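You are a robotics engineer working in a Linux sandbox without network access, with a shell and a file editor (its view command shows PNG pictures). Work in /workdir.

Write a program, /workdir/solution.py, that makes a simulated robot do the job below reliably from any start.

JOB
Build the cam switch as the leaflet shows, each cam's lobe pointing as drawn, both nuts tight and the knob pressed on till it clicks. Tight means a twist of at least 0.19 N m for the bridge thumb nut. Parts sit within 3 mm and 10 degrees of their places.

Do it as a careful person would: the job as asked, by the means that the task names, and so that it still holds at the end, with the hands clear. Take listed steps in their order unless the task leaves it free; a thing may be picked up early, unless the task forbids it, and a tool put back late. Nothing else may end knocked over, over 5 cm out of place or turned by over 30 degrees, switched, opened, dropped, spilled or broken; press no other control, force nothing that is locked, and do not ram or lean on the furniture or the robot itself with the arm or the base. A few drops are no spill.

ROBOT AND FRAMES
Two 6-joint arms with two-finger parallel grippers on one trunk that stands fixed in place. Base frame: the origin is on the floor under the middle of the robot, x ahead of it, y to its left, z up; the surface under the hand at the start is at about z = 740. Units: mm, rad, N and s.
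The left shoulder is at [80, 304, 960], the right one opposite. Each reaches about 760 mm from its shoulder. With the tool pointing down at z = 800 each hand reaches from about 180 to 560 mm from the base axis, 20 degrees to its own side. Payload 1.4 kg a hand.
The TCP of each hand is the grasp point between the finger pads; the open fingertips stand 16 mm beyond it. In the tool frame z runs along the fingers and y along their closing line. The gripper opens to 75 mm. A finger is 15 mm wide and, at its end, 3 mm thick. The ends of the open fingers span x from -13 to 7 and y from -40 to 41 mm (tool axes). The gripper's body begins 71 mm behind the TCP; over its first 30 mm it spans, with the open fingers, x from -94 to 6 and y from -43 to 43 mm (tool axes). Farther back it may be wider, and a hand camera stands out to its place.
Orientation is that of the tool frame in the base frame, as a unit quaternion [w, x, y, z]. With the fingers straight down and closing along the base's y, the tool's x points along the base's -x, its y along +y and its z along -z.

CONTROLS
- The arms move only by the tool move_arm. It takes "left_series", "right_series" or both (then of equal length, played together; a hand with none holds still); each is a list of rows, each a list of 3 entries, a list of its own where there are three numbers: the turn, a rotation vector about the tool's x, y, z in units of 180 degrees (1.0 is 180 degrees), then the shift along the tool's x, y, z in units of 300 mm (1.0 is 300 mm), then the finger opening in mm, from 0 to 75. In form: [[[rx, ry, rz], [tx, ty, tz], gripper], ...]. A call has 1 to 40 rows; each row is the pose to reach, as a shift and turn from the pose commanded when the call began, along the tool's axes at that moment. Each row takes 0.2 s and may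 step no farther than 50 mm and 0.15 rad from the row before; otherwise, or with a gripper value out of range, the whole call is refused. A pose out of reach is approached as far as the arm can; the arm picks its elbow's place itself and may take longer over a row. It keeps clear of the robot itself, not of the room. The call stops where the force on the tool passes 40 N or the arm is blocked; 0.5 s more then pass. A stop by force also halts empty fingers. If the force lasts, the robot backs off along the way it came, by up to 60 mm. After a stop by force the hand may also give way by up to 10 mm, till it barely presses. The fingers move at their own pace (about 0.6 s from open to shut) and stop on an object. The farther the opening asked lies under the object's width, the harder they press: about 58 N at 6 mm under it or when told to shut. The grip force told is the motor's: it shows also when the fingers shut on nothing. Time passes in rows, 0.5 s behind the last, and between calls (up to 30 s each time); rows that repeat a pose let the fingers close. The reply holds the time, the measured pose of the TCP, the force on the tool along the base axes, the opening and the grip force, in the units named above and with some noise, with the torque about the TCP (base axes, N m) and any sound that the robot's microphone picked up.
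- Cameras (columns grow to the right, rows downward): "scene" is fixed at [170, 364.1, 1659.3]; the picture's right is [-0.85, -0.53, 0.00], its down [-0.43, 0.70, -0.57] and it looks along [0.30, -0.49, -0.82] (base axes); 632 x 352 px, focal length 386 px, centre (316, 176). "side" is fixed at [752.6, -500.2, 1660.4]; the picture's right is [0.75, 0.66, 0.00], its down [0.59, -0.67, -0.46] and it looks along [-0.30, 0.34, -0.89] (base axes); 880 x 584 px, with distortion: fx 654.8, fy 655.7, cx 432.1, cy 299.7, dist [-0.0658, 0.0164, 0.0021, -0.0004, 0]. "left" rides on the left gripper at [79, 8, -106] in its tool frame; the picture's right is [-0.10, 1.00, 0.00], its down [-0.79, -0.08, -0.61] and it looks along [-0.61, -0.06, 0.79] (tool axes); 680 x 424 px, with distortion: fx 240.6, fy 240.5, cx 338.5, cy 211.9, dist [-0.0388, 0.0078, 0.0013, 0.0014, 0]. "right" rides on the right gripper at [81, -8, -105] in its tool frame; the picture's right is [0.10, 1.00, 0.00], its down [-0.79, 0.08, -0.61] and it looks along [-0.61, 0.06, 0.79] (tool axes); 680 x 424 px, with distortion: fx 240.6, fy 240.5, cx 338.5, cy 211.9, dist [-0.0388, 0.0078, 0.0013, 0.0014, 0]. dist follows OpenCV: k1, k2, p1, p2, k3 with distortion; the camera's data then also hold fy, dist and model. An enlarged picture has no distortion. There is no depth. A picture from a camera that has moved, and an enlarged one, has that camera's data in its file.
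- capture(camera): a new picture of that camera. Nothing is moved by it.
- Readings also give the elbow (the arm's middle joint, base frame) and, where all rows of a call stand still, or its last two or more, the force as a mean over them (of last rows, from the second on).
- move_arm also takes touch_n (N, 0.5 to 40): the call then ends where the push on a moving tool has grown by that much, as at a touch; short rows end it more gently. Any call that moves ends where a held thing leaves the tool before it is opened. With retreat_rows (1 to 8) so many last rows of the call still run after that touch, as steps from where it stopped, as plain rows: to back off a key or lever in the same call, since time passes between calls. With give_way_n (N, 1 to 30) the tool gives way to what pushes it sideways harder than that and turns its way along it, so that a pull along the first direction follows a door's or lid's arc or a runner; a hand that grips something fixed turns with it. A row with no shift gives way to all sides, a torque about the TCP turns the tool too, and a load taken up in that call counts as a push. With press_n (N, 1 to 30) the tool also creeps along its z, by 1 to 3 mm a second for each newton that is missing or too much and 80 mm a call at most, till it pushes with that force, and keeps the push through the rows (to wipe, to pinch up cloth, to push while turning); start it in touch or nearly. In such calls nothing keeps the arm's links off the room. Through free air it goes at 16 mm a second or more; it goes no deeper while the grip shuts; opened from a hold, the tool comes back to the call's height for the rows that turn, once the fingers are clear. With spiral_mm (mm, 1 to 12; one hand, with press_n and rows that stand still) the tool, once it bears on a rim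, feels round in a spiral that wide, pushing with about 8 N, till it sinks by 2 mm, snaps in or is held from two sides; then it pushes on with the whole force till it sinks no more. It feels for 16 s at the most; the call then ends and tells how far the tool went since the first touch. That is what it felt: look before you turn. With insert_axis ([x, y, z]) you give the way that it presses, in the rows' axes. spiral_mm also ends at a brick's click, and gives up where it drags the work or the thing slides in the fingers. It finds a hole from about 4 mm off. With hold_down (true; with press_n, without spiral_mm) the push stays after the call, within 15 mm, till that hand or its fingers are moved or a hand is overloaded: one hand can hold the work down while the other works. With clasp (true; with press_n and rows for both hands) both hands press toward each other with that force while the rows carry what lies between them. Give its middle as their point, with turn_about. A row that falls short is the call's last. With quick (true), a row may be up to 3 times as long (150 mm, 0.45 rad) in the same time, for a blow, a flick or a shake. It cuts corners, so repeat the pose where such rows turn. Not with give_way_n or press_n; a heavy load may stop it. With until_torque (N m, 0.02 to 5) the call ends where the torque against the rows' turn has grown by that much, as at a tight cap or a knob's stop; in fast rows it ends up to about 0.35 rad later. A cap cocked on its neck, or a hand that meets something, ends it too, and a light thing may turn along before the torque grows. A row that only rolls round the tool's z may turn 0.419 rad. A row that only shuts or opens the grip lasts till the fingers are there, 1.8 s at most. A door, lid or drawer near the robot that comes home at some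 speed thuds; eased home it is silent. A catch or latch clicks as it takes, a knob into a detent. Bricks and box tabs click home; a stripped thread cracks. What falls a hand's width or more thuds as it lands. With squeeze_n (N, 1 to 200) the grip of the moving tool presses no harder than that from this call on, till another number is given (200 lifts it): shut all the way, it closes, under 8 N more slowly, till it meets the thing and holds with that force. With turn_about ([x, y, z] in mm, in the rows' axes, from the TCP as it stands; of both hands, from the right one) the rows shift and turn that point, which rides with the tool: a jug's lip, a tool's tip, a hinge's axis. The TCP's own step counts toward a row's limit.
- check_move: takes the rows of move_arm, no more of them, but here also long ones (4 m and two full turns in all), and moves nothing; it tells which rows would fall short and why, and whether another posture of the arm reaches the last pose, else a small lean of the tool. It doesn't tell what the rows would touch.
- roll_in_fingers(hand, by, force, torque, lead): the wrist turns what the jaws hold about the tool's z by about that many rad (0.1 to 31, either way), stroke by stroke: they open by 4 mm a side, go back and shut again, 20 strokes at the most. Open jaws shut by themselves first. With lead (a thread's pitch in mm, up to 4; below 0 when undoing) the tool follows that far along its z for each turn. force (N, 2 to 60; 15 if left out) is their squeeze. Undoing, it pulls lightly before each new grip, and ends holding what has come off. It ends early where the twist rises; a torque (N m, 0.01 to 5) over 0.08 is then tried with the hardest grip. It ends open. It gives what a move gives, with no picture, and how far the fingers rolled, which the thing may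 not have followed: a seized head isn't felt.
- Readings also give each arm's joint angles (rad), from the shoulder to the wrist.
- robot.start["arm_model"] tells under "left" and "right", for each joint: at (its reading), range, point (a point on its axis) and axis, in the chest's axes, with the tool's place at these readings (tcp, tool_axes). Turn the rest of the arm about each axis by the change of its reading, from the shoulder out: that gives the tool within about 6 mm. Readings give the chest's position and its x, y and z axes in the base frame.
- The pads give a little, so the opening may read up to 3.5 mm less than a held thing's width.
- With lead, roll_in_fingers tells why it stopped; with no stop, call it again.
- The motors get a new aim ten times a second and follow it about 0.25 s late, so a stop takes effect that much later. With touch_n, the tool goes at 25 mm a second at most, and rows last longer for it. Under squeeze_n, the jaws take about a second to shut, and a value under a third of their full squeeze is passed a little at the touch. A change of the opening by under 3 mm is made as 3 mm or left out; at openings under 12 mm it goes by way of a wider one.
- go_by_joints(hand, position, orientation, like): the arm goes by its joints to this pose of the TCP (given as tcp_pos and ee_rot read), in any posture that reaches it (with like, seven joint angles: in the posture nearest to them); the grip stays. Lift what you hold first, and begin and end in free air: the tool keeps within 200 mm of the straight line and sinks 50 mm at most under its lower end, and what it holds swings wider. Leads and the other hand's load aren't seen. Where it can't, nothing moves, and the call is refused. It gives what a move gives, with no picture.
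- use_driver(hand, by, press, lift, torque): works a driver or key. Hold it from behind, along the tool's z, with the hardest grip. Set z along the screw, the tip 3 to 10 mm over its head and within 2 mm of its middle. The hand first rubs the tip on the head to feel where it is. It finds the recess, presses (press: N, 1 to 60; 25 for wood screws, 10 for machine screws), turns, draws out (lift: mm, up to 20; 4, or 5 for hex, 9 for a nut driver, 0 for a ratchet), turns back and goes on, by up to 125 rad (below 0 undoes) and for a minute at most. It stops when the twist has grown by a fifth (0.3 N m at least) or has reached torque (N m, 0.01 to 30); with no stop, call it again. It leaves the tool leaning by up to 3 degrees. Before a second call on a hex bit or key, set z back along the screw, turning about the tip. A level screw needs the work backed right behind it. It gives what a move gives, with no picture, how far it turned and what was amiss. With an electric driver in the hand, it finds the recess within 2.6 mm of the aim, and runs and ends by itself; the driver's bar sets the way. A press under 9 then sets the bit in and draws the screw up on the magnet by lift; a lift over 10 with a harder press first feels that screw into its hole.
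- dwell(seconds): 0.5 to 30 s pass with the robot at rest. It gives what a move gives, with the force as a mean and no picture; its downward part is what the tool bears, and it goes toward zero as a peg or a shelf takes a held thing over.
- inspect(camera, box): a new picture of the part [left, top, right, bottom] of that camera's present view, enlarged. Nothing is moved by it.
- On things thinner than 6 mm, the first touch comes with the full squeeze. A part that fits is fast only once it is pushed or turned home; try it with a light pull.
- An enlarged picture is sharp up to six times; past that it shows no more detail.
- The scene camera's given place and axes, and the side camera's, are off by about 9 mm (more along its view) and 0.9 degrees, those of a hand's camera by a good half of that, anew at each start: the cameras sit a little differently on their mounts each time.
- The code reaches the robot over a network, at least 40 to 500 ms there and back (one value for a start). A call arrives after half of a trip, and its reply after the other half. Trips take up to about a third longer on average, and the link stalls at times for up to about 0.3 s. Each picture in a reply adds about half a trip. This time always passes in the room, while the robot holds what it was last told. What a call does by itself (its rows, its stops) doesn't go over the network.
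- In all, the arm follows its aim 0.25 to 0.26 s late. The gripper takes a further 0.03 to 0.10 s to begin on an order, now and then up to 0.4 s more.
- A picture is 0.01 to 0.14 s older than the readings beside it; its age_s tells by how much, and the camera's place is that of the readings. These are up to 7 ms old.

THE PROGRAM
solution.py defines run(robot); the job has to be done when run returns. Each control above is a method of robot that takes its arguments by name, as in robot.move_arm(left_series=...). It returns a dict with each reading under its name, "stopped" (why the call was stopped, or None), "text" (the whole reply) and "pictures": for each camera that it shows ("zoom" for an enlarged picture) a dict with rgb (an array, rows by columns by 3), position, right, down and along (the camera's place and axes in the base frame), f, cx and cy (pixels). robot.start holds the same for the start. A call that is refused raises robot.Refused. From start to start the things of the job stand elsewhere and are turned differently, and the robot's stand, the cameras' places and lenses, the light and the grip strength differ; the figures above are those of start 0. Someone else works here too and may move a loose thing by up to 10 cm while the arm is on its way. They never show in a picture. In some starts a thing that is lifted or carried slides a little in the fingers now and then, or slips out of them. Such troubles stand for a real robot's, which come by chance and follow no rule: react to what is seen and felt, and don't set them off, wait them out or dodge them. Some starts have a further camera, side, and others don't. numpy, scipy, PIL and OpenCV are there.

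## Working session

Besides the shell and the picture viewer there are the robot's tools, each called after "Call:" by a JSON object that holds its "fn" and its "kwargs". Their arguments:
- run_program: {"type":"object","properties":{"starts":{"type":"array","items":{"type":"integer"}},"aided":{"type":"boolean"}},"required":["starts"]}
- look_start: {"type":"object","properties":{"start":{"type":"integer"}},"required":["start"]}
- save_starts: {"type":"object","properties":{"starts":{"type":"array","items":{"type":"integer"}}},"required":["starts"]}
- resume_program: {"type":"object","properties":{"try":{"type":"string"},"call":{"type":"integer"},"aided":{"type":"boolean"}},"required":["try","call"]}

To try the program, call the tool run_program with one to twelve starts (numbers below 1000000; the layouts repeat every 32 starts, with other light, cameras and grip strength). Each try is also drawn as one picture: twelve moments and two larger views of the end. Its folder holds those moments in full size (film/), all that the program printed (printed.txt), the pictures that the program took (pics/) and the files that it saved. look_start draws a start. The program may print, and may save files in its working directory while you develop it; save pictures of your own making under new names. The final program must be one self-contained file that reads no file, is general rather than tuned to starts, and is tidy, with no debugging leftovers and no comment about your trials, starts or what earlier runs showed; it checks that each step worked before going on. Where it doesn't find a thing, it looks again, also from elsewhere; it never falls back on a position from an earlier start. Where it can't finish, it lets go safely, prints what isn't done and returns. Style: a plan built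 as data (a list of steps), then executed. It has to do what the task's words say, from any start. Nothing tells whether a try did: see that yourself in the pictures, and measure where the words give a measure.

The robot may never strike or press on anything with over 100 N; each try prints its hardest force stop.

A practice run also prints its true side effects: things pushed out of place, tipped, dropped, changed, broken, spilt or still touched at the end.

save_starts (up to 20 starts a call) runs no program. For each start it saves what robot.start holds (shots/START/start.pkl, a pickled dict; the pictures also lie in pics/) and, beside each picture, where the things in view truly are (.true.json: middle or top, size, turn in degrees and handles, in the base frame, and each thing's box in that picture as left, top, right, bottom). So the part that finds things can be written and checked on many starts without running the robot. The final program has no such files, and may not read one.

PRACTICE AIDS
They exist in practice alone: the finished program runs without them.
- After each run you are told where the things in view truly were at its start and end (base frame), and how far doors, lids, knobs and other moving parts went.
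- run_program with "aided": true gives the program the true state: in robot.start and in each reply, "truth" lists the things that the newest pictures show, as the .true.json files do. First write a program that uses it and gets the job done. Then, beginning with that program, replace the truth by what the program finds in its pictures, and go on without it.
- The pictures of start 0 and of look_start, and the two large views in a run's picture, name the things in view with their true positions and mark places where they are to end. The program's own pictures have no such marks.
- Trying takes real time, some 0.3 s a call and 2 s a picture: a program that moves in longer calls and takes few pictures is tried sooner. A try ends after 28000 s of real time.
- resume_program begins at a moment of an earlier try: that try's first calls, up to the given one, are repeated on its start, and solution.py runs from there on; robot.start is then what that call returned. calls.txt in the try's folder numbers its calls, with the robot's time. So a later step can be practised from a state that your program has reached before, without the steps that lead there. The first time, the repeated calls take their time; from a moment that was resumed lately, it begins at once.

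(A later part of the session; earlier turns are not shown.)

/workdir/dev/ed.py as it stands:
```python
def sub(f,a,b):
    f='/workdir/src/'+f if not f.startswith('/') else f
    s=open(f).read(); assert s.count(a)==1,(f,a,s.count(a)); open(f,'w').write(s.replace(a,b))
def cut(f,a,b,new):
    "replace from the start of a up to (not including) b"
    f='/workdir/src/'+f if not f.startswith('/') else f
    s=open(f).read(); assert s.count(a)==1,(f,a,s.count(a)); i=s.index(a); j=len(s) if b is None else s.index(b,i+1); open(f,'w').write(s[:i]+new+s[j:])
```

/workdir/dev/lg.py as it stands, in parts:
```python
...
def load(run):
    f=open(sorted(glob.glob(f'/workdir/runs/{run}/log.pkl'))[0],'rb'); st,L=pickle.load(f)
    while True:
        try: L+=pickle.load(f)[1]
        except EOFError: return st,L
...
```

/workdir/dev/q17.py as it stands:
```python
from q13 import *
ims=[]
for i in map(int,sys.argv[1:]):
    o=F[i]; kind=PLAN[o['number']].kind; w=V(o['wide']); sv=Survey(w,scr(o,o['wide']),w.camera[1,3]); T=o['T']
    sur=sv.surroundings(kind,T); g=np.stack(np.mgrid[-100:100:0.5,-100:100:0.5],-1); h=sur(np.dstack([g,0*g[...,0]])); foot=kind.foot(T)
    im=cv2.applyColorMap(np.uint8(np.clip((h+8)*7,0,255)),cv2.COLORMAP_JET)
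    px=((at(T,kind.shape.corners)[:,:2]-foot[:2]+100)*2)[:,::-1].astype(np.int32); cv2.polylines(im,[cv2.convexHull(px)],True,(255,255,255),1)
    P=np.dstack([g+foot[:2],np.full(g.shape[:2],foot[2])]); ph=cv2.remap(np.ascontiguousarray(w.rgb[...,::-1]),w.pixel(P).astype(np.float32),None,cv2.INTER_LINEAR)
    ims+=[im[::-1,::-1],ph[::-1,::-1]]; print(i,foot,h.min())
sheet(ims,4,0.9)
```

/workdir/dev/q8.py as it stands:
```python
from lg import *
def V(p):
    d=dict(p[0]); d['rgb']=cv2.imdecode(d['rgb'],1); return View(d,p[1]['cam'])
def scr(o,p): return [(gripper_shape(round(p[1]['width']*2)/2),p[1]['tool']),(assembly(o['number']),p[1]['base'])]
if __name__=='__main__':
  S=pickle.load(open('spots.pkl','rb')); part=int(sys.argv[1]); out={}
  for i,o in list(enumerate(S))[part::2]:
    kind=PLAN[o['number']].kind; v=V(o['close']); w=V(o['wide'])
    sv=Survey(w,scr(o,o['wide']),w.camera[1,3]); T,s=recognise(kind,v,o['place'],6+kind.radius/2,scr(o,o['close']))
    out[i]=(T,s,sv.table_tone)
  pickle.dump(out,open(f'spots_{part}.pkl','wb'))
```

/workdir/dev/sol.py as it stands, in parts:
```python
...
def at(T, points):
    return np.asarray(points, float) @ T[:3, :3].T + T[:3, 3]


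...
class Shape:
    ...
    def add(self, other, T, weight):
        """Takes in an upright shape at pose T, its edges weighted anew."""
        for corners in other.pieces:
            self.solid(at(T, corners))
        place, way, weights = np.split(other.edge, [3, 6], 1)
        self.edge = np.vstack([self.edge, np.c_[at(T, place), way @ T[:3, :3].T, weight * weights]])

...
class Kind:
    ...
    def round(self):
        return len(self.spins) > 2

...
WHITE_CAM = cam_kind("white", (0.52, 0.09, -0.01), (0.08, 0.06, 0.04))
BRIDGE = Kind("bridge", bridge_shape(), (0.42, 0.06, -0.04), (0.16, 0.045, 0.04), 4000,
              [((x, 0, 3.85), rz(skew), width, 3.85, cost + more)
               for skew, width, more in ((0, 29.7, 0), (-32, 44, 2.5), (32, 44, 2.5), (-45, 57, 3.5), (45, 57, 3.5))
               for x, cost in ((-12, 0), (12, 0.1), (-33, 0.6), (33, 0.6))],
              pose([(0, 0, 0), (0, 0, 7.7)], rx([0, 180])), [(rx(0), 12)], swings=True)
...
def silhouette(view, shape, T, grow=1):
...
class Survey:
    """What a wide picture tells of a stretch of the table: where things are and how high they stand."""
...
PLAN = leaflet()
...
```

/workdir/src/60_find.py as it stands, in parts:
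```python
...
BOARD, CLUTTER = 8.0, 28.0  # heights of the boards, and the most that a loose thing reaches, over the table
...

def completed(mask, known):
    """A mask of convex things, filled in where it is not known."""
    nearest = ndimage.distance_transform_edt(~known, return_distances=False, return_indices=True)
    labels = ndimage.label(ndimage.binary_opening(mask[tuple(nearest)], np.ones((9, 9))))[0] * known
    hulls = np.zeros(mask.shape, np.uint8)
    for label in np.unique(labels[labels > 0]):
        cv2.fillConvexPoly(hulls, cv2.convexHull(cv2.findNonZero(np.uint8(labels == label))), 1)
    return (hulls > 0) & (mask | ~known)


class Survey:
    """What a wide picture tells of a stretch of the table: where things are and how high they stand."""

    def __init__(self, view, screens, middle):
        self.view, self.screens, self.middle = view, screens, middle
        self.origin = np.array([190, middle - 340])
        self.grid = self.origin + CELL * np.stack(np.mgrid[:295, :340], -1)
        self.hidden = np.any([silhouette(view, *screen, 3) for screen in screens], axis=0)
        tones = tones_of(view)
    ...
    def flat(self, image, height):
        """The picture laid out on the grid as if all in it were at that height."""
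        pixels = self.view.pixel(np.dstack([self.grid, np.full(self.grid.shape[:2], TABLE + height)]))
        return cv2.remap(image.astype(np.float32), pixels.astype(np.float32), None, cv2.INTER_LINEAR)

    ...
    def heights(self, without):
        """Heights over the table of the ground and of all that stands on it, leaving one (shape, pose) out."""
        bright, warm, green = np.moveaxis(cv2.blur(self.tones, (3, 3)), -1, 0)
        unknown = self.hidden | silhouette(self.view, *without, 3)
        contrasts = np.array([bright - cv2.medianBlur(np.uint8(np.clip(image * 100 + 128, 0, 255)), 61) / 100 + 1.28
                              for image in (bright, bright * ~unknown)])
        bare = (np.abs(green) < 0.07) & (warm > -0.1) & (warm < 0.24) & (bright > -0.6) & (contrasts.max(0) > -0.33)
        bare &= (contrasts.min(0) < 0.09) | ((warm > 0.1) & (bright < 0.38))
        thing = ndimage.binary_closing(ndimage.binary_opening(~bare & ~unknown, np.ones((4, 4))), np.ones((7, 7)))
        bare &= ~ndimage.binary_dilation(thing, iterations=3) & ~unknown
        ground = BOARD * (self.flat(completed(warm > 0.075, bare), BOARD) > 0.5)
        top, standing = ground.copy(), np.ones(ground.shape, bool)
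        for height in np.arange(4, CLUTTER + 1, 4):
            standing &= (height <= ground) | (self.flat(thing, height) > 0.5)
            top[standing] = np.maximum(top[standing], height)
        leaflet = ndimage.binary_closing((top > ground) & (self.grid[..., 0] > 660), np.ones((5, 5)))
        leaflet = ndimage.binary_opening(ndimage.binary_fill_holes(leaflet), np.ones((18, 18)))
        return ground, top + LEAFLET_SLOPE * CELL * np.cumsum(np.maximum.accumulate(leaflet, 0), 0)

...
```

```bash
cd /workdir/dev; cat /tmp/bash_jobs.1000/6c286d39fdf0/stdout; cat > q16.py <<'E'
from lg import *
F=pickle.load(open('fetches.pkl','rb')); A,B=[pickle.load(open(a+'_0.pkl','rb'))|pickle.load(open(a+'_1.pkl','rb')) for a in sys.argv[1:3]]
d=[]
for i,b in sorted(B.items()):
    k=PLAN[F[i]['number']].kind; a=A[i]
    if np.isfinite(a['cost']+b['cost']): d.append(b['cost']-a['cost'])
    if abs(b['cost']-a['cost'])>0.5 or abs(a['lift']-b['lift'])>2.5: print(i,F[i]['run'],k.name,at(F[i]['T'],k.middle).round(),*a.values(),'->',*b.values())
d=np.array(d); print(len(B),d.mean(),(d>0.1).sum(),(d<-0.1).sum(),sum(not np.isfinite(b['cost']) for b in B.values()))
E
python3 q16.py ga gc
```

```text
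1 031_start52 switch [421. 269. 753.] left 5.21 2 3 6.3 47 0.15 37 -> left 4.68 0 3 5.9 41 0.08 51
12 031_start52 bridge [ 656. -341.  742.] left inf 0 0 0.0 179 -2.53 -119 -> right 5.73 0 8 4.8 36 0.11 56
13 031_start52 bridge [ 653. -339.  741.] right 7.36 3 4 6.5 48 0.31 30 -> right 5.55 0 4 3.9 36 0.14 58
14 031_start52 bridge [ 658. -335.  745.] left inf 0 0 0.0 179 -2.53 -118 -> right 5.7 0 8 4.5 43 0.28 40
15 031_start52 bridge [ 652. -340.  742.] right 6.17 0 5 3.9 35 0.13 58 -> right 5.57 0 8 3.9 35 0.13 58
50 033_start54 yellow cam [ 444. -408.  747.] right 0.25 0 0 1.1 6 0.61 129 -> right 1.1 0 0 6.6 6 0.61 135
58 033_start54 thumb nut [511. 290. 745.] left 0.33 0 0 0.0 17 0.62 101 -> left 0.38 0 0 4.1 17 0.64 105
63 033_start55 switch [415. 323. 751.] left 4.86 2 3 6.1 33 0.13 70 -> left 4.26 0 3 3.5 35 0.03 63
70 033_start55 blue cam [ 563. -253.  747.] right 2.45 0 0 5.4 24 0.46 85 -> right 2.58 0 0 2.3 24 0.45 82
75 033_start55 bridge [ 592. -135.  750.] left inf 0 0 0.0 179 -1.0 -118 -> right 3.7 2 0 5.0 25 0.19 146
123 033_start58 switch [703. 372. 743.] left 2.97 0 0 3.8 43 0.13 34 -> left 3.86 0 0 7.2 43 0.13 37
125 033_start58 bridge [ 643. -222.  748.] right 5.52 0 4 4.8 42 0.26 52 -> right 5.45 0 4 0.8 42 0.26 48
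160 033_start75 thumb nut [647. 116. 748.] left 3.22 0 0 4.2 39 0.24 56 -> left 3.16 0 0 0.0 37 0.21 57
163 033_start77 switch [430. 318. 752.] left 2.14 2 0 2.6 26 0.2 100 -> left 1.6 2 0 5.0 22 0.28 114
188 033_start78 switch [559. 560. 745.] left 4.28 2 3 6.1 25 0.23 86 -> left 3.78 2 2 5.3 15 0.16 142
195 033_start78 thumb nut [642. 443. 746.] left 2.99 0 0 0.3 37 0.31 58 -> left 2.99 0 0 4.1 31 0.13 74
237 033_start84 blue cam [ 461. -342.  751.] right 0.96 0 1 4.0 11 0.4 128 -> right 0.96 0 1 1.4 11 0.41 125
241 033_start84 bridge [ 657. -341.  742.] left inf 0 0 0.0 179 -2.52 -121 -> right 5.73 0 8 4.7 36 0.13 57
242 033_start84 bridge [ 657. -341.  742.] left inf 0 0 0.0 179 -2.52 -121 -> right 5.75 0 4 4.8 36 0.12 57
243 033_start84 bridge [ 654. -338.  741.] left inf 0 0 0.0 179 -2.52 -121 -> right 5.56 0 8 4.0 36 0.16 58
244 033_start84 bridge [ 654. -338.  741.] left inf 0 0 0.0 179 -2.52 -121 -> right 5.56 0 4 4.0 36 0.16 59
245 033_start84 bridge [ 655. -339.  742.] left inf 0 0 0.0 179 -2.52 -121 -> right 5.91 0 5 4.4 42 0.28 44
246 033_start84 bridge [ 655. -339.  742.] left inf 0 0 0.0 179 -2.52 -121 -> right 5.92 0 5 4.6 42 0.28 44
247 033_start84 bridge [ 652. -339.  742.] right 7.33 2 5 5.1 50 0.03 26 -> right 5.54 0 8 4.0 36 0.17 59
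248 033_start84 bridge [ 656. -341.  742.] left inf 0 0 0.0 179 -2.52 -121 -> right 5.65 0 4 4.2 36 0.14 58
249 033_start84 bridge [ 656. -340.  742.] left inf 0 0 0.0 179 -2.52 -121 -> right 5.66 0 4 4.3 36 0.13 58
250 033_start84 bridge [ 653. -338.  741.] right 7.54 2 5 5.1 50 0.04 26 -> right 5.54 0 8 4.1 36 0.17 58
264 035_start59 switch [419. 170. 756.] right 0.65 0 0 0.0 28 0.33 103 -> right 0.45 0 0 3.3 28 0.34 106
272 035_start60 switch [418. 215. 748.] left 3.96 0 0 6.2 28 0.23 77 -> left 3.17 0 0 3.7 8 0.53 133
322 035_start63 switch [419. 138. 752.] left 2.56 0 0 0.0 25 0.46 111 -> left 2.99 0 0 3.8 25 0.46 115
331 035_start63 switch [600. 295. 743.] left 3.71 4 0 5.2 11 0.06 134 -> left 3.2 1 0 4.0 8 0.23 116
395 035_start67 yellow cam [ 536. -239.  751.] right 3.14 0 1 3.5 14 0.39 154 -> right 3.14 0 1 0.3 14 0.38 151
413 035_start68 switch [566. 331. 744.] left 3.86 1 0 7.1 36 0.43 60 -> left 2.25 0 0 3.6 35 0.53 58
418 035_start68 bridge [ 475. -366.  745.] left inf 0 0 0.0 179 -2.44 -112 -> right 4.53 0 0 3.3 6 0.61 113
419 035_start68 bridge [ 476. -366.  744.] left inf 0 0 0.0 179 -2.44 -111 -> right 4.53 0 1 3.3 6 0.53 113
421 035_start68 bridge [ 465. -354.  744.] left inf 0 0 0.0 179 -0.94 -112 -> right 4.47 0 0 1.8 1 0.54 121
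440 035_start70 thumb nut [631.  85. 752.] left 3.12 0 0 2.0 41 0.33 43 -> left 3.28 0 0 5.2 35 0.22 59
441 035_start70 thumb nut [631.  84. 752.] left 3.28 0 0 5.2 35 0.23 59 -> left 2.88 0 0 0.0 35 0.24 54
455 035_start71 bridge [ 620. -175.  750.] right 3.45 2 0 5.0 25 0.18 144 -> right 5.35 2 2 4.5 20 0.22 140
463 037_start104 switch [456. 274. 751.] left 3.76 0 2 3.3 24 0.48 87 -> left 3.16 0 2 3.3 24 0.48 87
486 037_start116 switch [419. 266. 750.] left 3.57 0 0 6.7 17 0.28 150 -> left 4.27 4 0 7.2 31 0.13 81
488 037_start116 bridge [ 657. -341.  741.] right 7.64 2 5 5.1 49 0.05 26 -> right 5.63 0 8 4.7 36 0.14 56
489 037_start116 bridge [ 655. -340.  742.] left inf 0 0 0.0 179 -2.52 -115 -> right 5.52 0 8 4.1 36 0.16 57
490 037_start116 bridge [ 655. -340.  742.] left inf 0 0 0.0 179 -2.52 -115 -> right 5.67 0 8 4.1 42 0.3 43
491 037_start116 bridge [ 651. -339.  741.] right 7.2 2 5 5.1 50 0.05 26 -> right 5.41 0 4 3.6 35 0.19 58
492 037_start116 bridge [ 655. -340.  742.] right 7.35 2 4 5.1 50 0.03 26 -> right 5.51 0 8 4.2 36 0.16 57
493 037_start116 bridge [ 655. -340.  742.] right 7.54 2 5 5.1 50 0.04 26 -> right 5.52 0 8 4.3 36 0.16 56
494 037_start116 bridge [ 654. -341.  742.] right 7.32 2 5 5.1 50 0.04 26 -> right 5.84 0 9 4.4 36 0.12 57
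495 037_start116 bridge [ 654. -340.  742.] right 7.51 2 5 5.1 50 0.04 26 -> right 5.86 0 5 4.5 36 0.12 57
514 037_start118 knob [ 645. -302.  748.] right 1.8 0 0 5.0 30 0.13 81 -> right 0.97 0 0 0.0 30 0.18 76
515 037_start118 knob [ 645. -302.  748.] right 1.81 0 0 5.0 30 0.13 81 -> right 1.67 4 0 0.9 30 0.18 79
517 037_start88 switch [429. 307. 758.] left 0.55 0 0 0.0 25 0.26 140 -> left 0.94 0 0 5.0 25 0.26 145
534 037_start89 switch [431. 161. 752.] right 0.56 0 0 0.4 28 0.24 93 -> right 1.48 0 0 5.0 28 0.25 97
550 037_start90 switch [431. 289. 751.] left 5.45 1 2 6.3 20 0.65 96 -> left 2.25 4 0 5.2 12 0.61 110
561 037_start90 bridge [ 642. -222.  748.] right 5.56 0 4 5.0 42 0.24 50 -> right 5.45 0 4 1.2 42 0.25 47
569 037_start91 switch [420. 170. 755.] right 1.83 3 0 4.5 27 0.22 102 -> right 0.55 0 0 0.0 27 0.28 102
667 -0.03583975346687212 15 33 2
```

```bash
cd /workdir/dev; python3 q17.py 50 58 123 195 455 486 517 534
```

```text
50 [ 443.52 -408.34  739.68] 0.0
58 [510.92 290.33 736.9 ] 0.0
123 [703.13 371.77 737.8 ] 0.0
195 [642.38 443.4  737.1 ] 0.0
455 [ 619.98 -174.58  745.65] 0.0
486 [419.48 265.5  741.08] 0.0
517 [428.76 307.02 747.91] 0.0
534 [431.2  160.8  741.83] 0.0
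```

View /workdir/v/m.png

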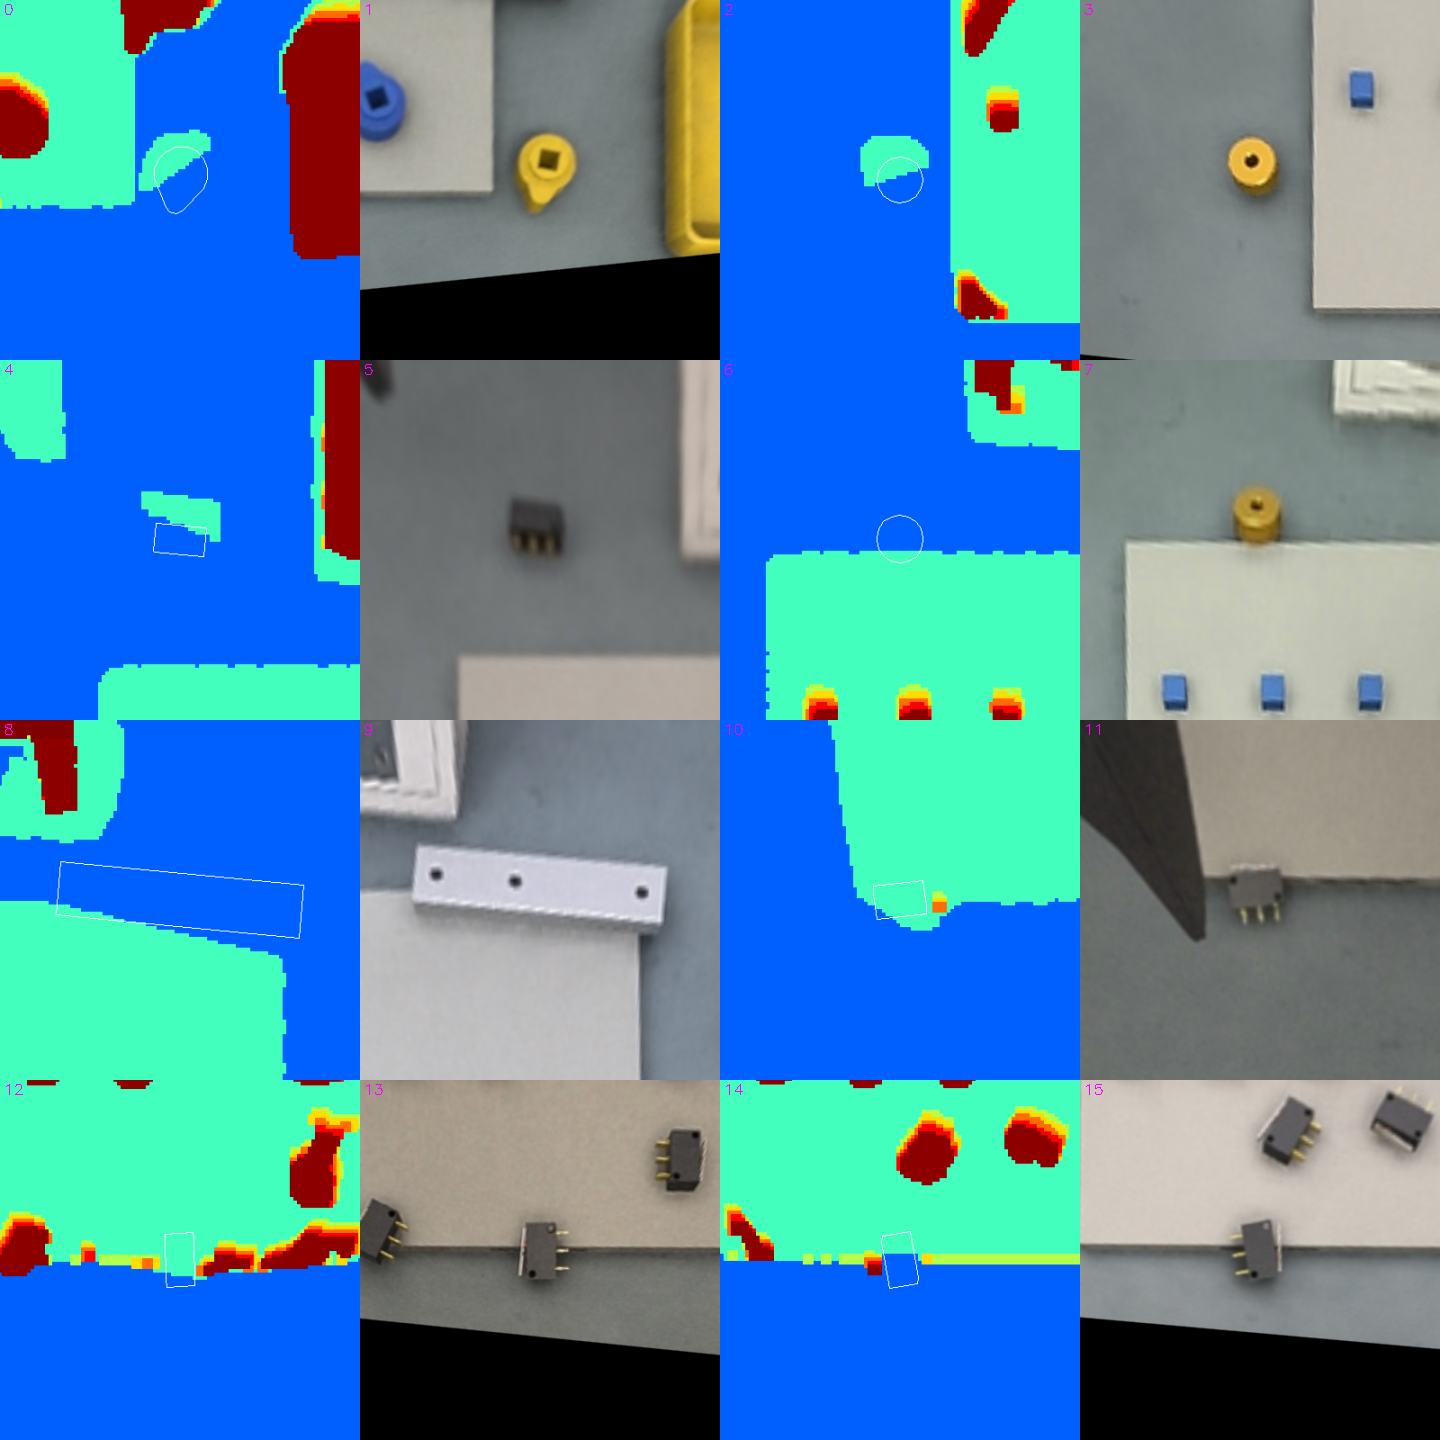

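```bash
cd /workdir/dev; python3 - <<'E'
from ed import *
cut('60_find.py','def completed(mask, known):','class Survey:','''def rectangles(mask, known):
    """A mask of rectangular things, filled in where it is not known."""
    solid, whole = ndimage.binary_opening(mask & known, np.ones((4, 4))), np.zeros(mask.shape, np.uint8)
    for outline in cv2.findContours(np.uint8(solid), cv2.RETR_EXTERNAL, cv2.CHAIN_APPROX_SIMPLE)[0]:
        cv2.fillConvexPoly(whole, cv2.boxPoints(cv2.minAreaRect(outline)).round().astype(np.int32), 1)
    return (whole > 0) & (mask | ~known)


''')
sub('60_find.py','BOARD * (self.flat(completed(warm > 0.075, bare), BOARD) > 0.5)','BOARD * rectangles(self.flat(warm, BOARD) > 0.075, self.flat(bare, BOARD) > 0.5)')
E
cd ..; dev/build.sh; cd dev; python3 q17.py 50 58 123 455 486 75 488 174
```

```text
50 [ 443.52 -408.34  739.68] 0.0
58 [510.92 290.33 736.9 ] 0.0
123 [703.13 371.77 737.8 ] 0.0
455 [ 619.98 -174.58  745.65] -8.0
486 [419.48 265.5  741.08] 0.0
75 [ 591.97 -134.53  745.42] -8.0
488 [ 656.59 -341.    737.01] 0.0
174 [ 640.64 -193.94  740.84] 0.0
```

View /workdir/v/m.png

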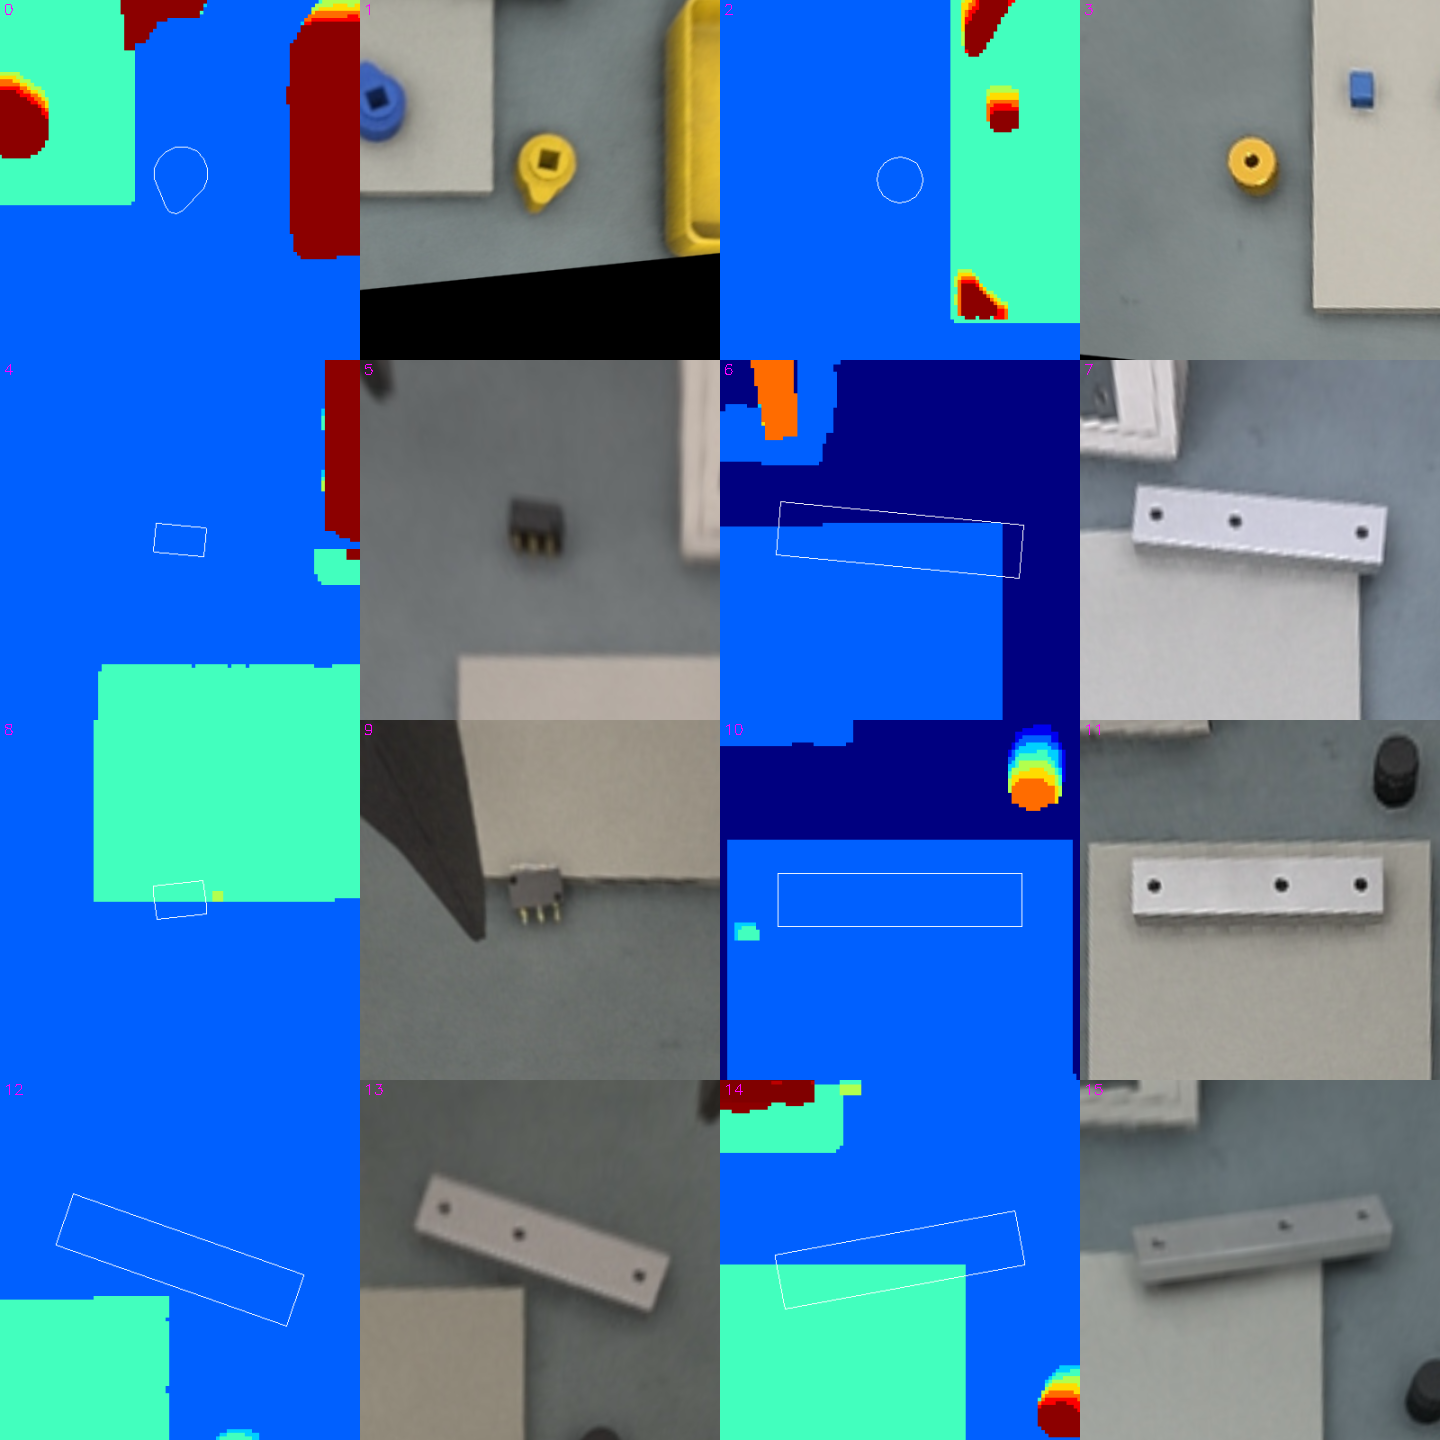

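```bash
cd /workdir/dev; export OMP_NUM_THREADS=1 OPENBLAS_NUM_THREADS=1; (python3 q13.py gd 0 & python3 q13.py gd 1; wait) 2>&1 | tail; python3 q16.py ga gd | grep -v "start84 bridge\|start116 bridge"
```

```text
Still running in the background as job /tmp/bash_jobs.1000/5d77163c7fab (pid 13152).
```

```bash
cat /tmp/bash_jobs.1000/5d77163c7fab/stdout
```

```text
12 031_start52 bridge [ 656. -341.  742.] left inf 0 0 0.0 179 -2.53 -119 -> right 5.93 0 5 4.9 42 0.26 41
13 031_start52 bridge [ 653. -339.  741.] right 7.36 3 4 6.5 48 0.31 30 -> right 5.64 0 5 4.3 42 0.27 43
14 031_start52 bridge [ 658. -335.  745.] left inf 0 0 0.0 179 -2.53 -118 -> right 5.67 0 5 4.3 43 0.27 40
66 033_start55 switch [470. 230. 749.] left 6.95 4 1 3.7 24 0.54 86 -> left inf 0 0 0.0 179 -1.23 -119
70 033_start55 blue cam [ 563. -253.  747.] right 2.45 0 0 5.4 24 0.46 85 -> right 2.58 0 0 2.3 24 0.45 82
75 033_start55 bridge [ 592. -135.  750.] left inf 0 0 0.0 179 -1.0 -118 -> right 3.7 2 0 5.0 25 0.19 146
79 033_start56 barrier [552. 228. 755.] left 1.28 0 0 2.7 11 0.35 143 -> left inf 0 0 0.0 179 -2.26 -122
96 033_start57 switch [432. 161. 752.] right 0.56 0 0 0.0 29 0.24 95 -> right 1.49 0 0 5.1 29 0.25 100
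160 033_start75 thumb nut [647. 116. 748.] left 3.22 0 0 4.2 39 0.24 56 -> left 3.16 0 0 0.0 37 0.21 57
188 033_start78 switch [559. 560. 745.] left 4.28 2 3 6.1 25 0.23 86 -> left 3.78 2 2 5.3 15 0.16 142
210 033_start81 thumb nut [435. 351. 753.] left 0.46 0 0 3.7 23 0.42 87 -> left 0.46 0 0 0.0 23 0.37 83
211 033_start81 thumb nut [627. 193. 752.] left 1.79 0 0 5.0 29 0.28 76 -> left 1.39 0 0 0.0 29 0.28 71
237 033_start84 blue cam [ 461. -342.  751.] right 0.96 0 1 4.0 11 0.4 128 -> right 0.96 0 1 1.4 11 0.41 125
264 035_start59 switch [419. 170. 756.] right 0.65 0 0 0.0 28 0.33 103 -> right 1.99 3 0 6.0 31 0.38 94
272 035_start60 switch [418. 215. 748.] left 3.96 0 0 6.2 28 0.23 77 -> left 3.17 0 0 3.7 8 0.53 133
275 035_start60 switch [439. 308. 752.] left 2.86 1 0 7.2 31 0.34 72 -> left 1.19 0 0 3.5 30 0.51 70
279 035_start60 blue cam [ 441. -321.  755.] right 2.11 0 2 7.8 29 0.2 75 -> right 1.24 0 2 2.3 29 0.2 69
304 035_start62 switch [425. 288. 752.] left 2.8 0 0 5.0 23 0.6 140 -> left 3.28 2 0 1.4 11 0.53 130
322 035_start63 switch [419. 138. 752.] left 2.56 0 0 0.0 25 0.46 111 -> left 2.99 0 0 3.8 25 0.46 115
331 035_start63 switch [600. 295. 743.] left 3.71 4 0 5.2 11 0.06 134 -> left 3.2 1 0 4.0 8 0.23 116
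395 035_start67 yellow cam [ 536. -239.  751.] right 3.14 0 1 3.5 14 0.39 154 -> right 3.14 0 1 0.3 14 0.38 151
413 035_start68 switch [566. 331. 744.] left 3.86 1 0 7.1 36 0.43 60 -> left 3.09 0 0 4.7 35 0.53 59
418 035_start68 bridge [ 475. -366.  745.] left inf 0 0 0.0 179 -2.44 -112 -> right 4.53 0 0 3.3 6 0.61 113
419 035_start68 bridge [ 476. -366.  744.] left inf 0 0 0.0 179 -2.44 -111 -> right 4.53 0 1 3.3 6 0.53 113
421 035_start68 bridge [ 465. -354.  744.] left inf 0 0 0.0 179 -0.94 -112 -> right 4.47 0 0 1.8 1 0.54 121
441 035_start70 thumb nut [631.  84. 752.] left 3.28 0 0 5.2 35 0.23 59 -> left 3.12 0 0 2.0 41 0.33 42
463 037_start104 switch [456. 274. 751.] left 3.76 0 2 3.3 24 0.48 87 -> left 3.16 0 2 3.3 24 0.48 87
514 037_start118 knob [ 645. -302.  748.] right 1.8 0 0 5.0 30 0.13 81 -> right 0.97 0 0 0.0 30 0.18 76
515 037_start118 knob [ 645. -302.  748.] right 1.81 0 0 5.0 30 0.13 81 -> right 1.67 4 0 0.9 30 0.18 79
517 037_start88 switch [429. 307. 758.] left 0.55 0 0 0.0 25 0.26 140 -> left 0.94 0 0 5.0 25 0.26 145
534 037_start89 switch [431. 161. 752.] right 0.56 0 0 0.4 28 0.24 93 -> right 1.48 0 0 5.0 28 0.25 97
550 037_start90 switch [431. 289. 751.] left 5.45 1 2 6.3 20 0.65 96 -> left 2.25 4 0 5.2 12 0.61 110
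599 037_start95 switch [418. 137. 752.] left 2.56 0 0 0.0 25 0.45 121 -> left 2.96 0 0 3.9 25 0.45 125
667 -0.03219474497681607 15 31 4
```

```bash
cd /workdir/dev; python3 q17.py 66 79 264 96 304 322 406 129
```

```text
66 [470.39 229.85 744.21] -8.0
79 [552.11 227.74 751.96] 0.0
264 [419.33 169.98 745.34] 0.0
96 [432.46 161.17 741.71] 0.0
304 [424.68 287.73 740.94] 0.0
322 [418.72 138.18 741.2 ] 0.0
406 [542.35 127.66 752.36] -8.0
129 [545.22 282.98 750.63] -8.0
```

View /workdir/v/m.png

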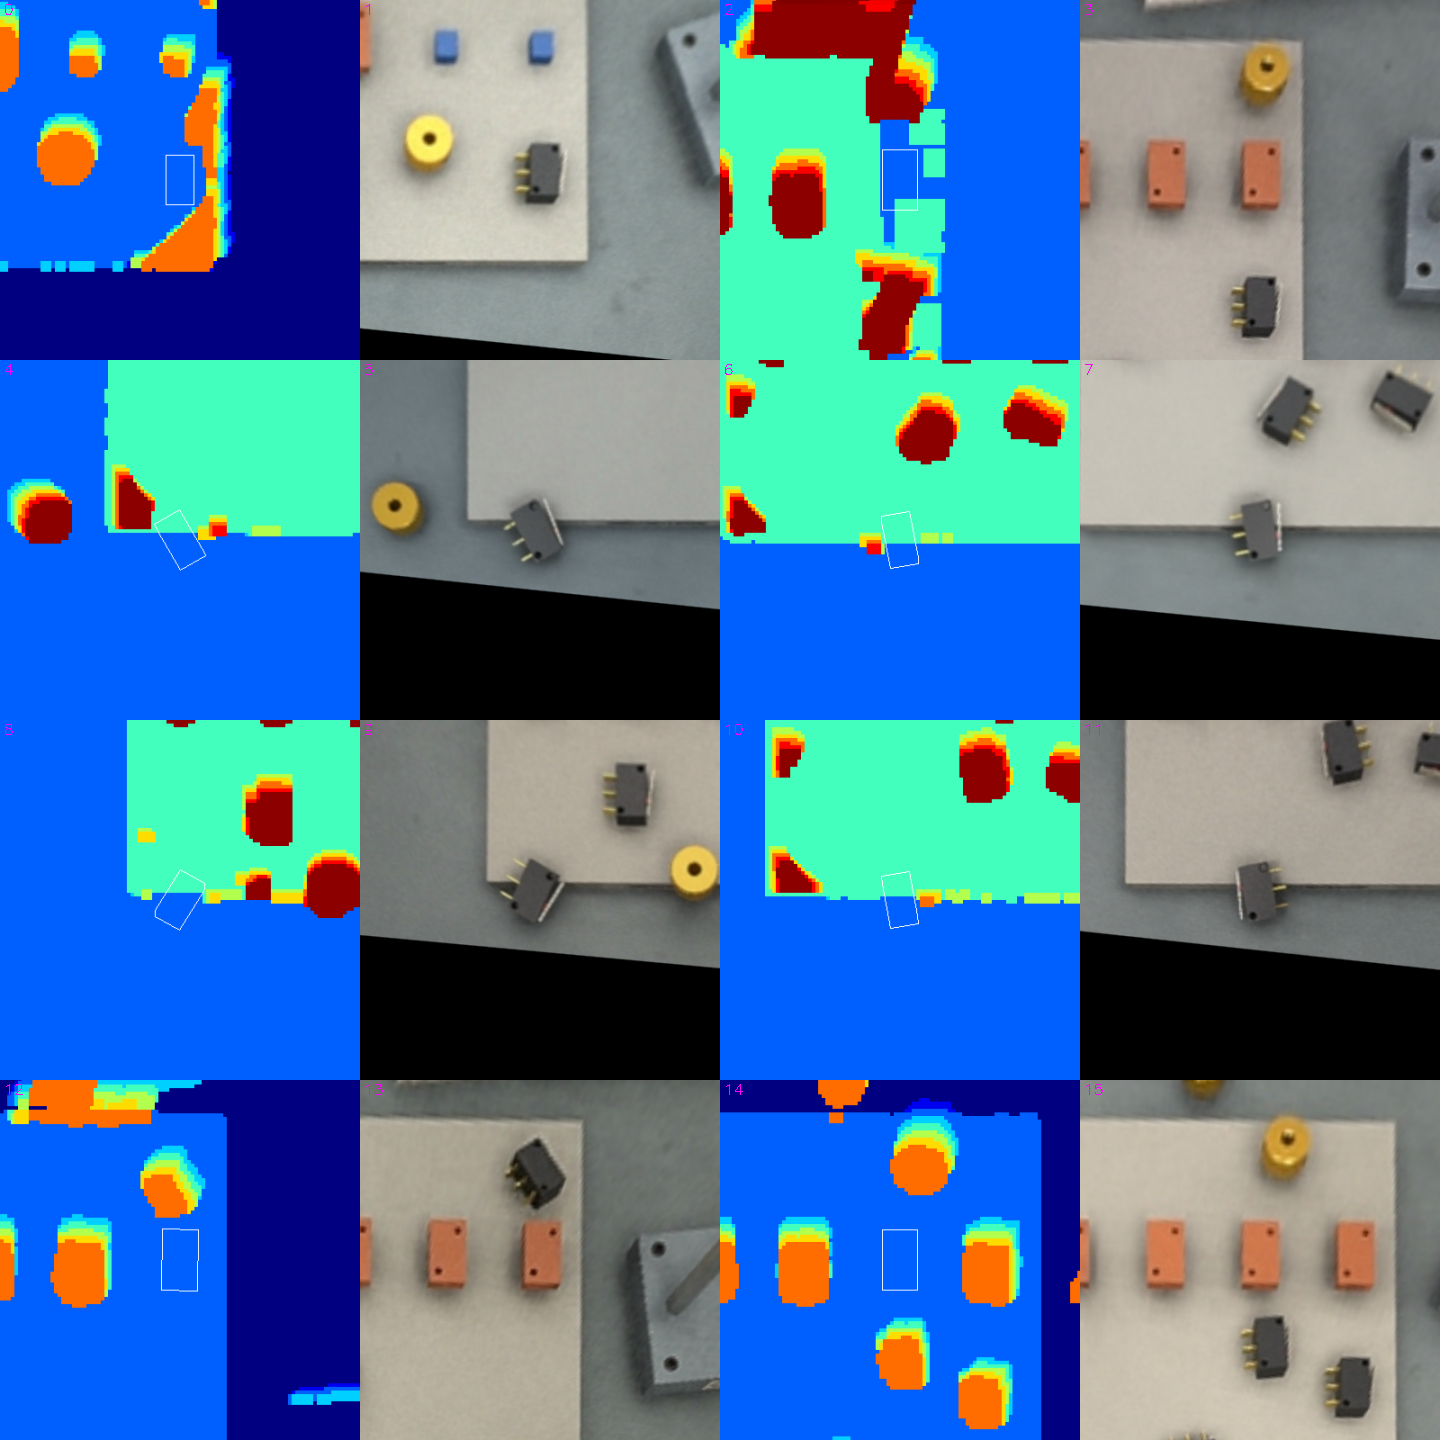

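```bash
cd /workdir/dev; cat > q18.py <<'E'
from q13 import *
rows=[];seen=set()
for i,o in enumerate(F):
    kind=PLAN[o['number']].kind
    if kind not in (WHITE_CAM,BRIDGE) and i not in (66,79,264,96) or (o['run'],kind) in seen and i not in (66,79,264,96): continue
    seen.add((o['run'],kind))
    w=V(o['wide']); sv=Survey(w,scr(o,o['wide']),w.camera[1,3]); T=o['T']
    t=cv2.blur(sv.tones,(3,3)); bright,warm,green=np.moveaxis(t,-1,0)
    fl=np.dstack([sv.flat(t[...,k],BOARD) for k in range(3)]); ok=(sv.flat(~sv.hidden,BOARD)>0.99)&(sv.grid[...,0]<640)&(sv.grid[...,0]>400)
    m=ok&(np.abs(fl[...,2])<0.07)&(fl[...,1]>0.075)&(fl[...,1]<0.24)&(fl[...,0]>0); m=ndimage.binary_erosion(m,iterations=3)
    if m.sum()<300: continue
    P=at(T,kind.middle+[0,0,0]+0.0*kind.middle); s=ndimage.binary_erosion(silhouette(w,kind.shape,T,0),iterations=3)&~sv.hidden
    print(i,o['run'][4:],kind.name[:6],'board',np.percentile(fl[m][:,0],[5,50,95,99.5]),np.percentile(fl[m][:,1],[1,50,99]),'part',np.percentile(bright[s],[25,75]),np.percentile(warm[s],[25,75]))
E
python3 q18.py
```

```text
11 start52 white  board [0.3  0.34 0.37 0.45] [0.12 0.14 0.14] part [0.17 0.45] [0.11 0.13]
12 start52 bridge board [0.31 0.34 0.36 0.37] [0.13 0.14 0.14] part [0.3  0.39] [0.07 0.08]
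56 start54 white  board [0.22 0.3  0.34 0.47] [0.1  0.14 0.15] part [0.19 0.43] [0.14 0.16]
57 start54 bridge board [0.26 0.3  0.34 0.44] [0.08 0.14 0.15] part [0.41 0.44] [0.07 0.08]
66 start55 switch board [0.28 0.39 0.46 0.47] [0.12 0.13 0.15] part [-0.4 -0.3] [0.03 0.05]
73 start55 white  board [0.28 0.38 0.5  0.59] [0.08 0.14 0.15] part [0.12 0.52] [0.13 0.16]
75 start55 bridge board [0.31 0.38 0.42 0.56] [0.08 0.14 0.15] part [0.49 0.57] [0.07 0.08]
79 start56 barrie board [0.26 0.35 0.43 0.44] [0.13 0.14 0.15] part [0.01 0.03] [0.87 0.89]
90 start56 white  board [0.28 0.35 0.4  0.53] [0.08 0.14 0.15] part [0.19 0.5 ] [0.13 0.16]
91 start56 bridge board [0.31 0.35 0.39 0.43] [0.08 0.14 0.15] part [0.4  0.52] [0.07 0.08]
96 start57 switch board [0.26 0.35 0.39 0.4 ] [0.13 0.14 0.15] part [-0.32 -0.28] [0.07 0.07]
106 start57 white  board [0.21 0.31 0.4  0.46] [0.08 0.14 0.15] part [0.13 0.42] [0.12 0.15]
107 start57 bridge board [0.24 0.32 0.4  0.45] [0.08 0.14 0.15] part [0.37 0.42] [0.08 0.09]
124 start58 white  board [0.26 0.34 0.39 0.49] [0.09 0.13 0.15] part [0.16 0.48] [0.13 0.16]
125 start58 bridge board [0.29 0.34 0.38 0.4 ] [0.12 0.13 0.15] part [0.23 0.32] [0.08 0.09]
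140 start69 white  board [0.22 0.33 0.39 0.49] [0.08 0.14 0.15] part [0.2  0.49] [0.12 0.15]
141 start69 bridge board [0.25 0.33 0.38 0.41] [0.08 0.14 0.15] part [0.34 0.41] [0.08 0.09]
157 start75 white  board [0.22 0.32 0.36 0.5 ] [0.1  0.14 0.15] part [0.17 0.45] [0.13 0.16]
158 start75 bridge board [0.26 0.32 0.35 0.36] [0.1  0.14 0.15] part [0.2  0.26] [0.09 0.1 ]
173 start77 white  board [0.28 0.36 0.39 0.53] [0.12 0.14 0.16] part [0.13 0.5 ] [0.11 0.15]
174 start77 bridge board [0.3  0.36 0.39 0.4 ] [0.13 0.14 0.15] part [0.11 0.16] [0.09 0.11]
190 start78 white  board [0.25 0.32 0.37 0.52] [0.13 0.14 0.15] part [0.15 0.48] [0.13 0.15]
191 start78 bridge board [0.29 0.33 0.37 0.38] [0.13 0.14 0.15] part [0.61 0.62] [0.05 0.05]
208 start81 white  board [0.22 0.34 0.36 0.37] [0.11 0.14 0.14] part [0.15 0.4 ] [0.14 0.15]
209 start81 bridge board [0.22 0.33 0.36 0.36] [0.11 0.14 0.15] part [0.15 0.23] [0.1  0.11]
224 start82 white  board [0.23 0.33 0.48 0.49] [0.09 0.14 0.16] part [0.15 0.44] [0.14 0.16]
225 start82 bridge board [0.27 0.34 0.49 0.52] [0.09 0.15 0.16] part [0.41 0.5 ] [0.09 0.1 ]
240 start84 white  board [0.32 0.35 0.39 0.51] [0.13 0.14 0.15] part [0.22 0.5 ] [0.13 0.15]
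241 start84 bridge board [0.33 0.35 0.39 0.39] [0.13 0.14 0.15] part [0.29 0.4 ] [0.07 0.08]
264 start59 switch board [0.34 0.4  0.43 0.43] [0.13 0.15 0.16] part [-0.27 -0.23] [0.07 0.08]
265 start59 white  board [0.27 0.35 0.39 0.53] [0.08 0.14 0.16] part [0.19 0.51] [0.14 0.16]
266 start59 bridge board [0.3  0.35 0.37 0.42] [0.08 0.14 0.15] part [0.36 0.41] [0.08 0.08]
282 start60 white  board [0.25 0.33 0.36 0.37] [0.13 0.14 0.14] part [0.13 0.46] [0.07 0.12]
283 start60 bridge board [0.28 0.34 0.36 0.37] [0.12 0.14 0.14] part [0.34 0.4 ] [0.07 0.08]
298 start61 white  board [0.22 0.33 0.4  0.51] [0.08 0.14 0.15] part [0.15 0.48] [0.14 0.16]
299 start61 bridge board [0.26 0.33 0.4  0.46] [0.08 0.14 0.15] part [0.34 0.43] [0.08 0.1 ]
315 start62 white  board [0.3  0.36 0.39 0.55] [0.11 0.13 0.14] part [0.04 0.5 ] [0.12 0.16]Traceback (most recent call last):
  File "/workdir/dev/q18.py", line 13, in <module>
    print(i,o['run'][4:],kind.name[:6],'board',np.percentile(fl[m][:,0],[5,50,95,99.5]),np.percentile(fl[m][:,1],[1,50,99]),'part',np.percentile(bright[s],[25,75]),np.percentile(warm[s],[25,75]))
                                                                                                                                   ~~~~~~~~~~~~~^^^^^^^^^^^^^^^^^^^
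    return _quantile_unchecked(
        a, q, axis, out, overwrite_input, method, keepdims, weights)
    return _ureduce(a,
                    func=_quantile_ureduce_func,
    ...<5 lines>...
                    overwrite_input=overwrite_input,
                    method=method)
    r = func(a, **kwargs)
    result = _quantile(arr,
                       quantiles=q,
    ...<2 lines>...
                       out=out,
                       weights=wgt)
    slices_having_nans = np.isnan(arr[-1, ...])
                                  ~~~^^^^^^^^^
IndexError: index -1 is out of bounds for axis 0 with size 0
```

```bash
cd /workdir/dev; python3 - <<'E'
from ed import *
cut('60_find.py','''        contrasts = np.array(''','''        thing = ndimage.binary_closing''','''        usual, usual_without = (cv2.medianBlur(np.uint8(np.clip(image * 100 + 128, 0, 255)), 61) / 100 - 1.28
                                for image in (bright, bright * ~unknown))
        darkest = np.maximum(np.minimum(usual, usual_without) - 0.33, -0.6)
        brightest = np.where(warm > 0.1, ndimage.maximum_filter(usual, 61) + 0.07, usual + 0.09)
        bare = (np.abs(green) < 0.07) & (warm > -0.1) & (warm < 0.24) & (bright > darkest) & (bright < brightest)
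''')
sub('60_find.py','''    solid, whole = ndimage.binary_opening(mask & known, np.ones((4, 4))), np.zeros(mask.shape, np.uint8)
''','''    solid = ndimage.binary_closing(ndimage.binary_opening(mask & known, np.ones((4, 4))), np.ones((9, 9)))
    whole = np.zeros(mask.shape, np.uint8)
''')
E
cd ..; dev/build.sh; cd dev; python3 q17.py 66 79 264 96 58 75 208 140 123 455 186 172
```

```text
66 [470.39 229.85 744.21] -8.0
79 [552.11 227.74 751.96] -8.0
264 [419.33 169.98 745.34] 0.0
96 [432.46 161.17 741.71] 0.0
58 [510.92 290.33 736.9 ] 0.0
75 [ 591.97 -134.53  745.42] -8.0
208 [ 627.56 -101.05  746.09] -8.0
140 [ 530.44 -114.95  746.46] -8.0
123 [703.13 371.77 737.8 ] 0.0
455 [ 619.98 -174.58  745.65] -8.0
186 [667.71 -70.4  738.11] 0.0
172 [669.82 425.5  736.04] 0.0
```

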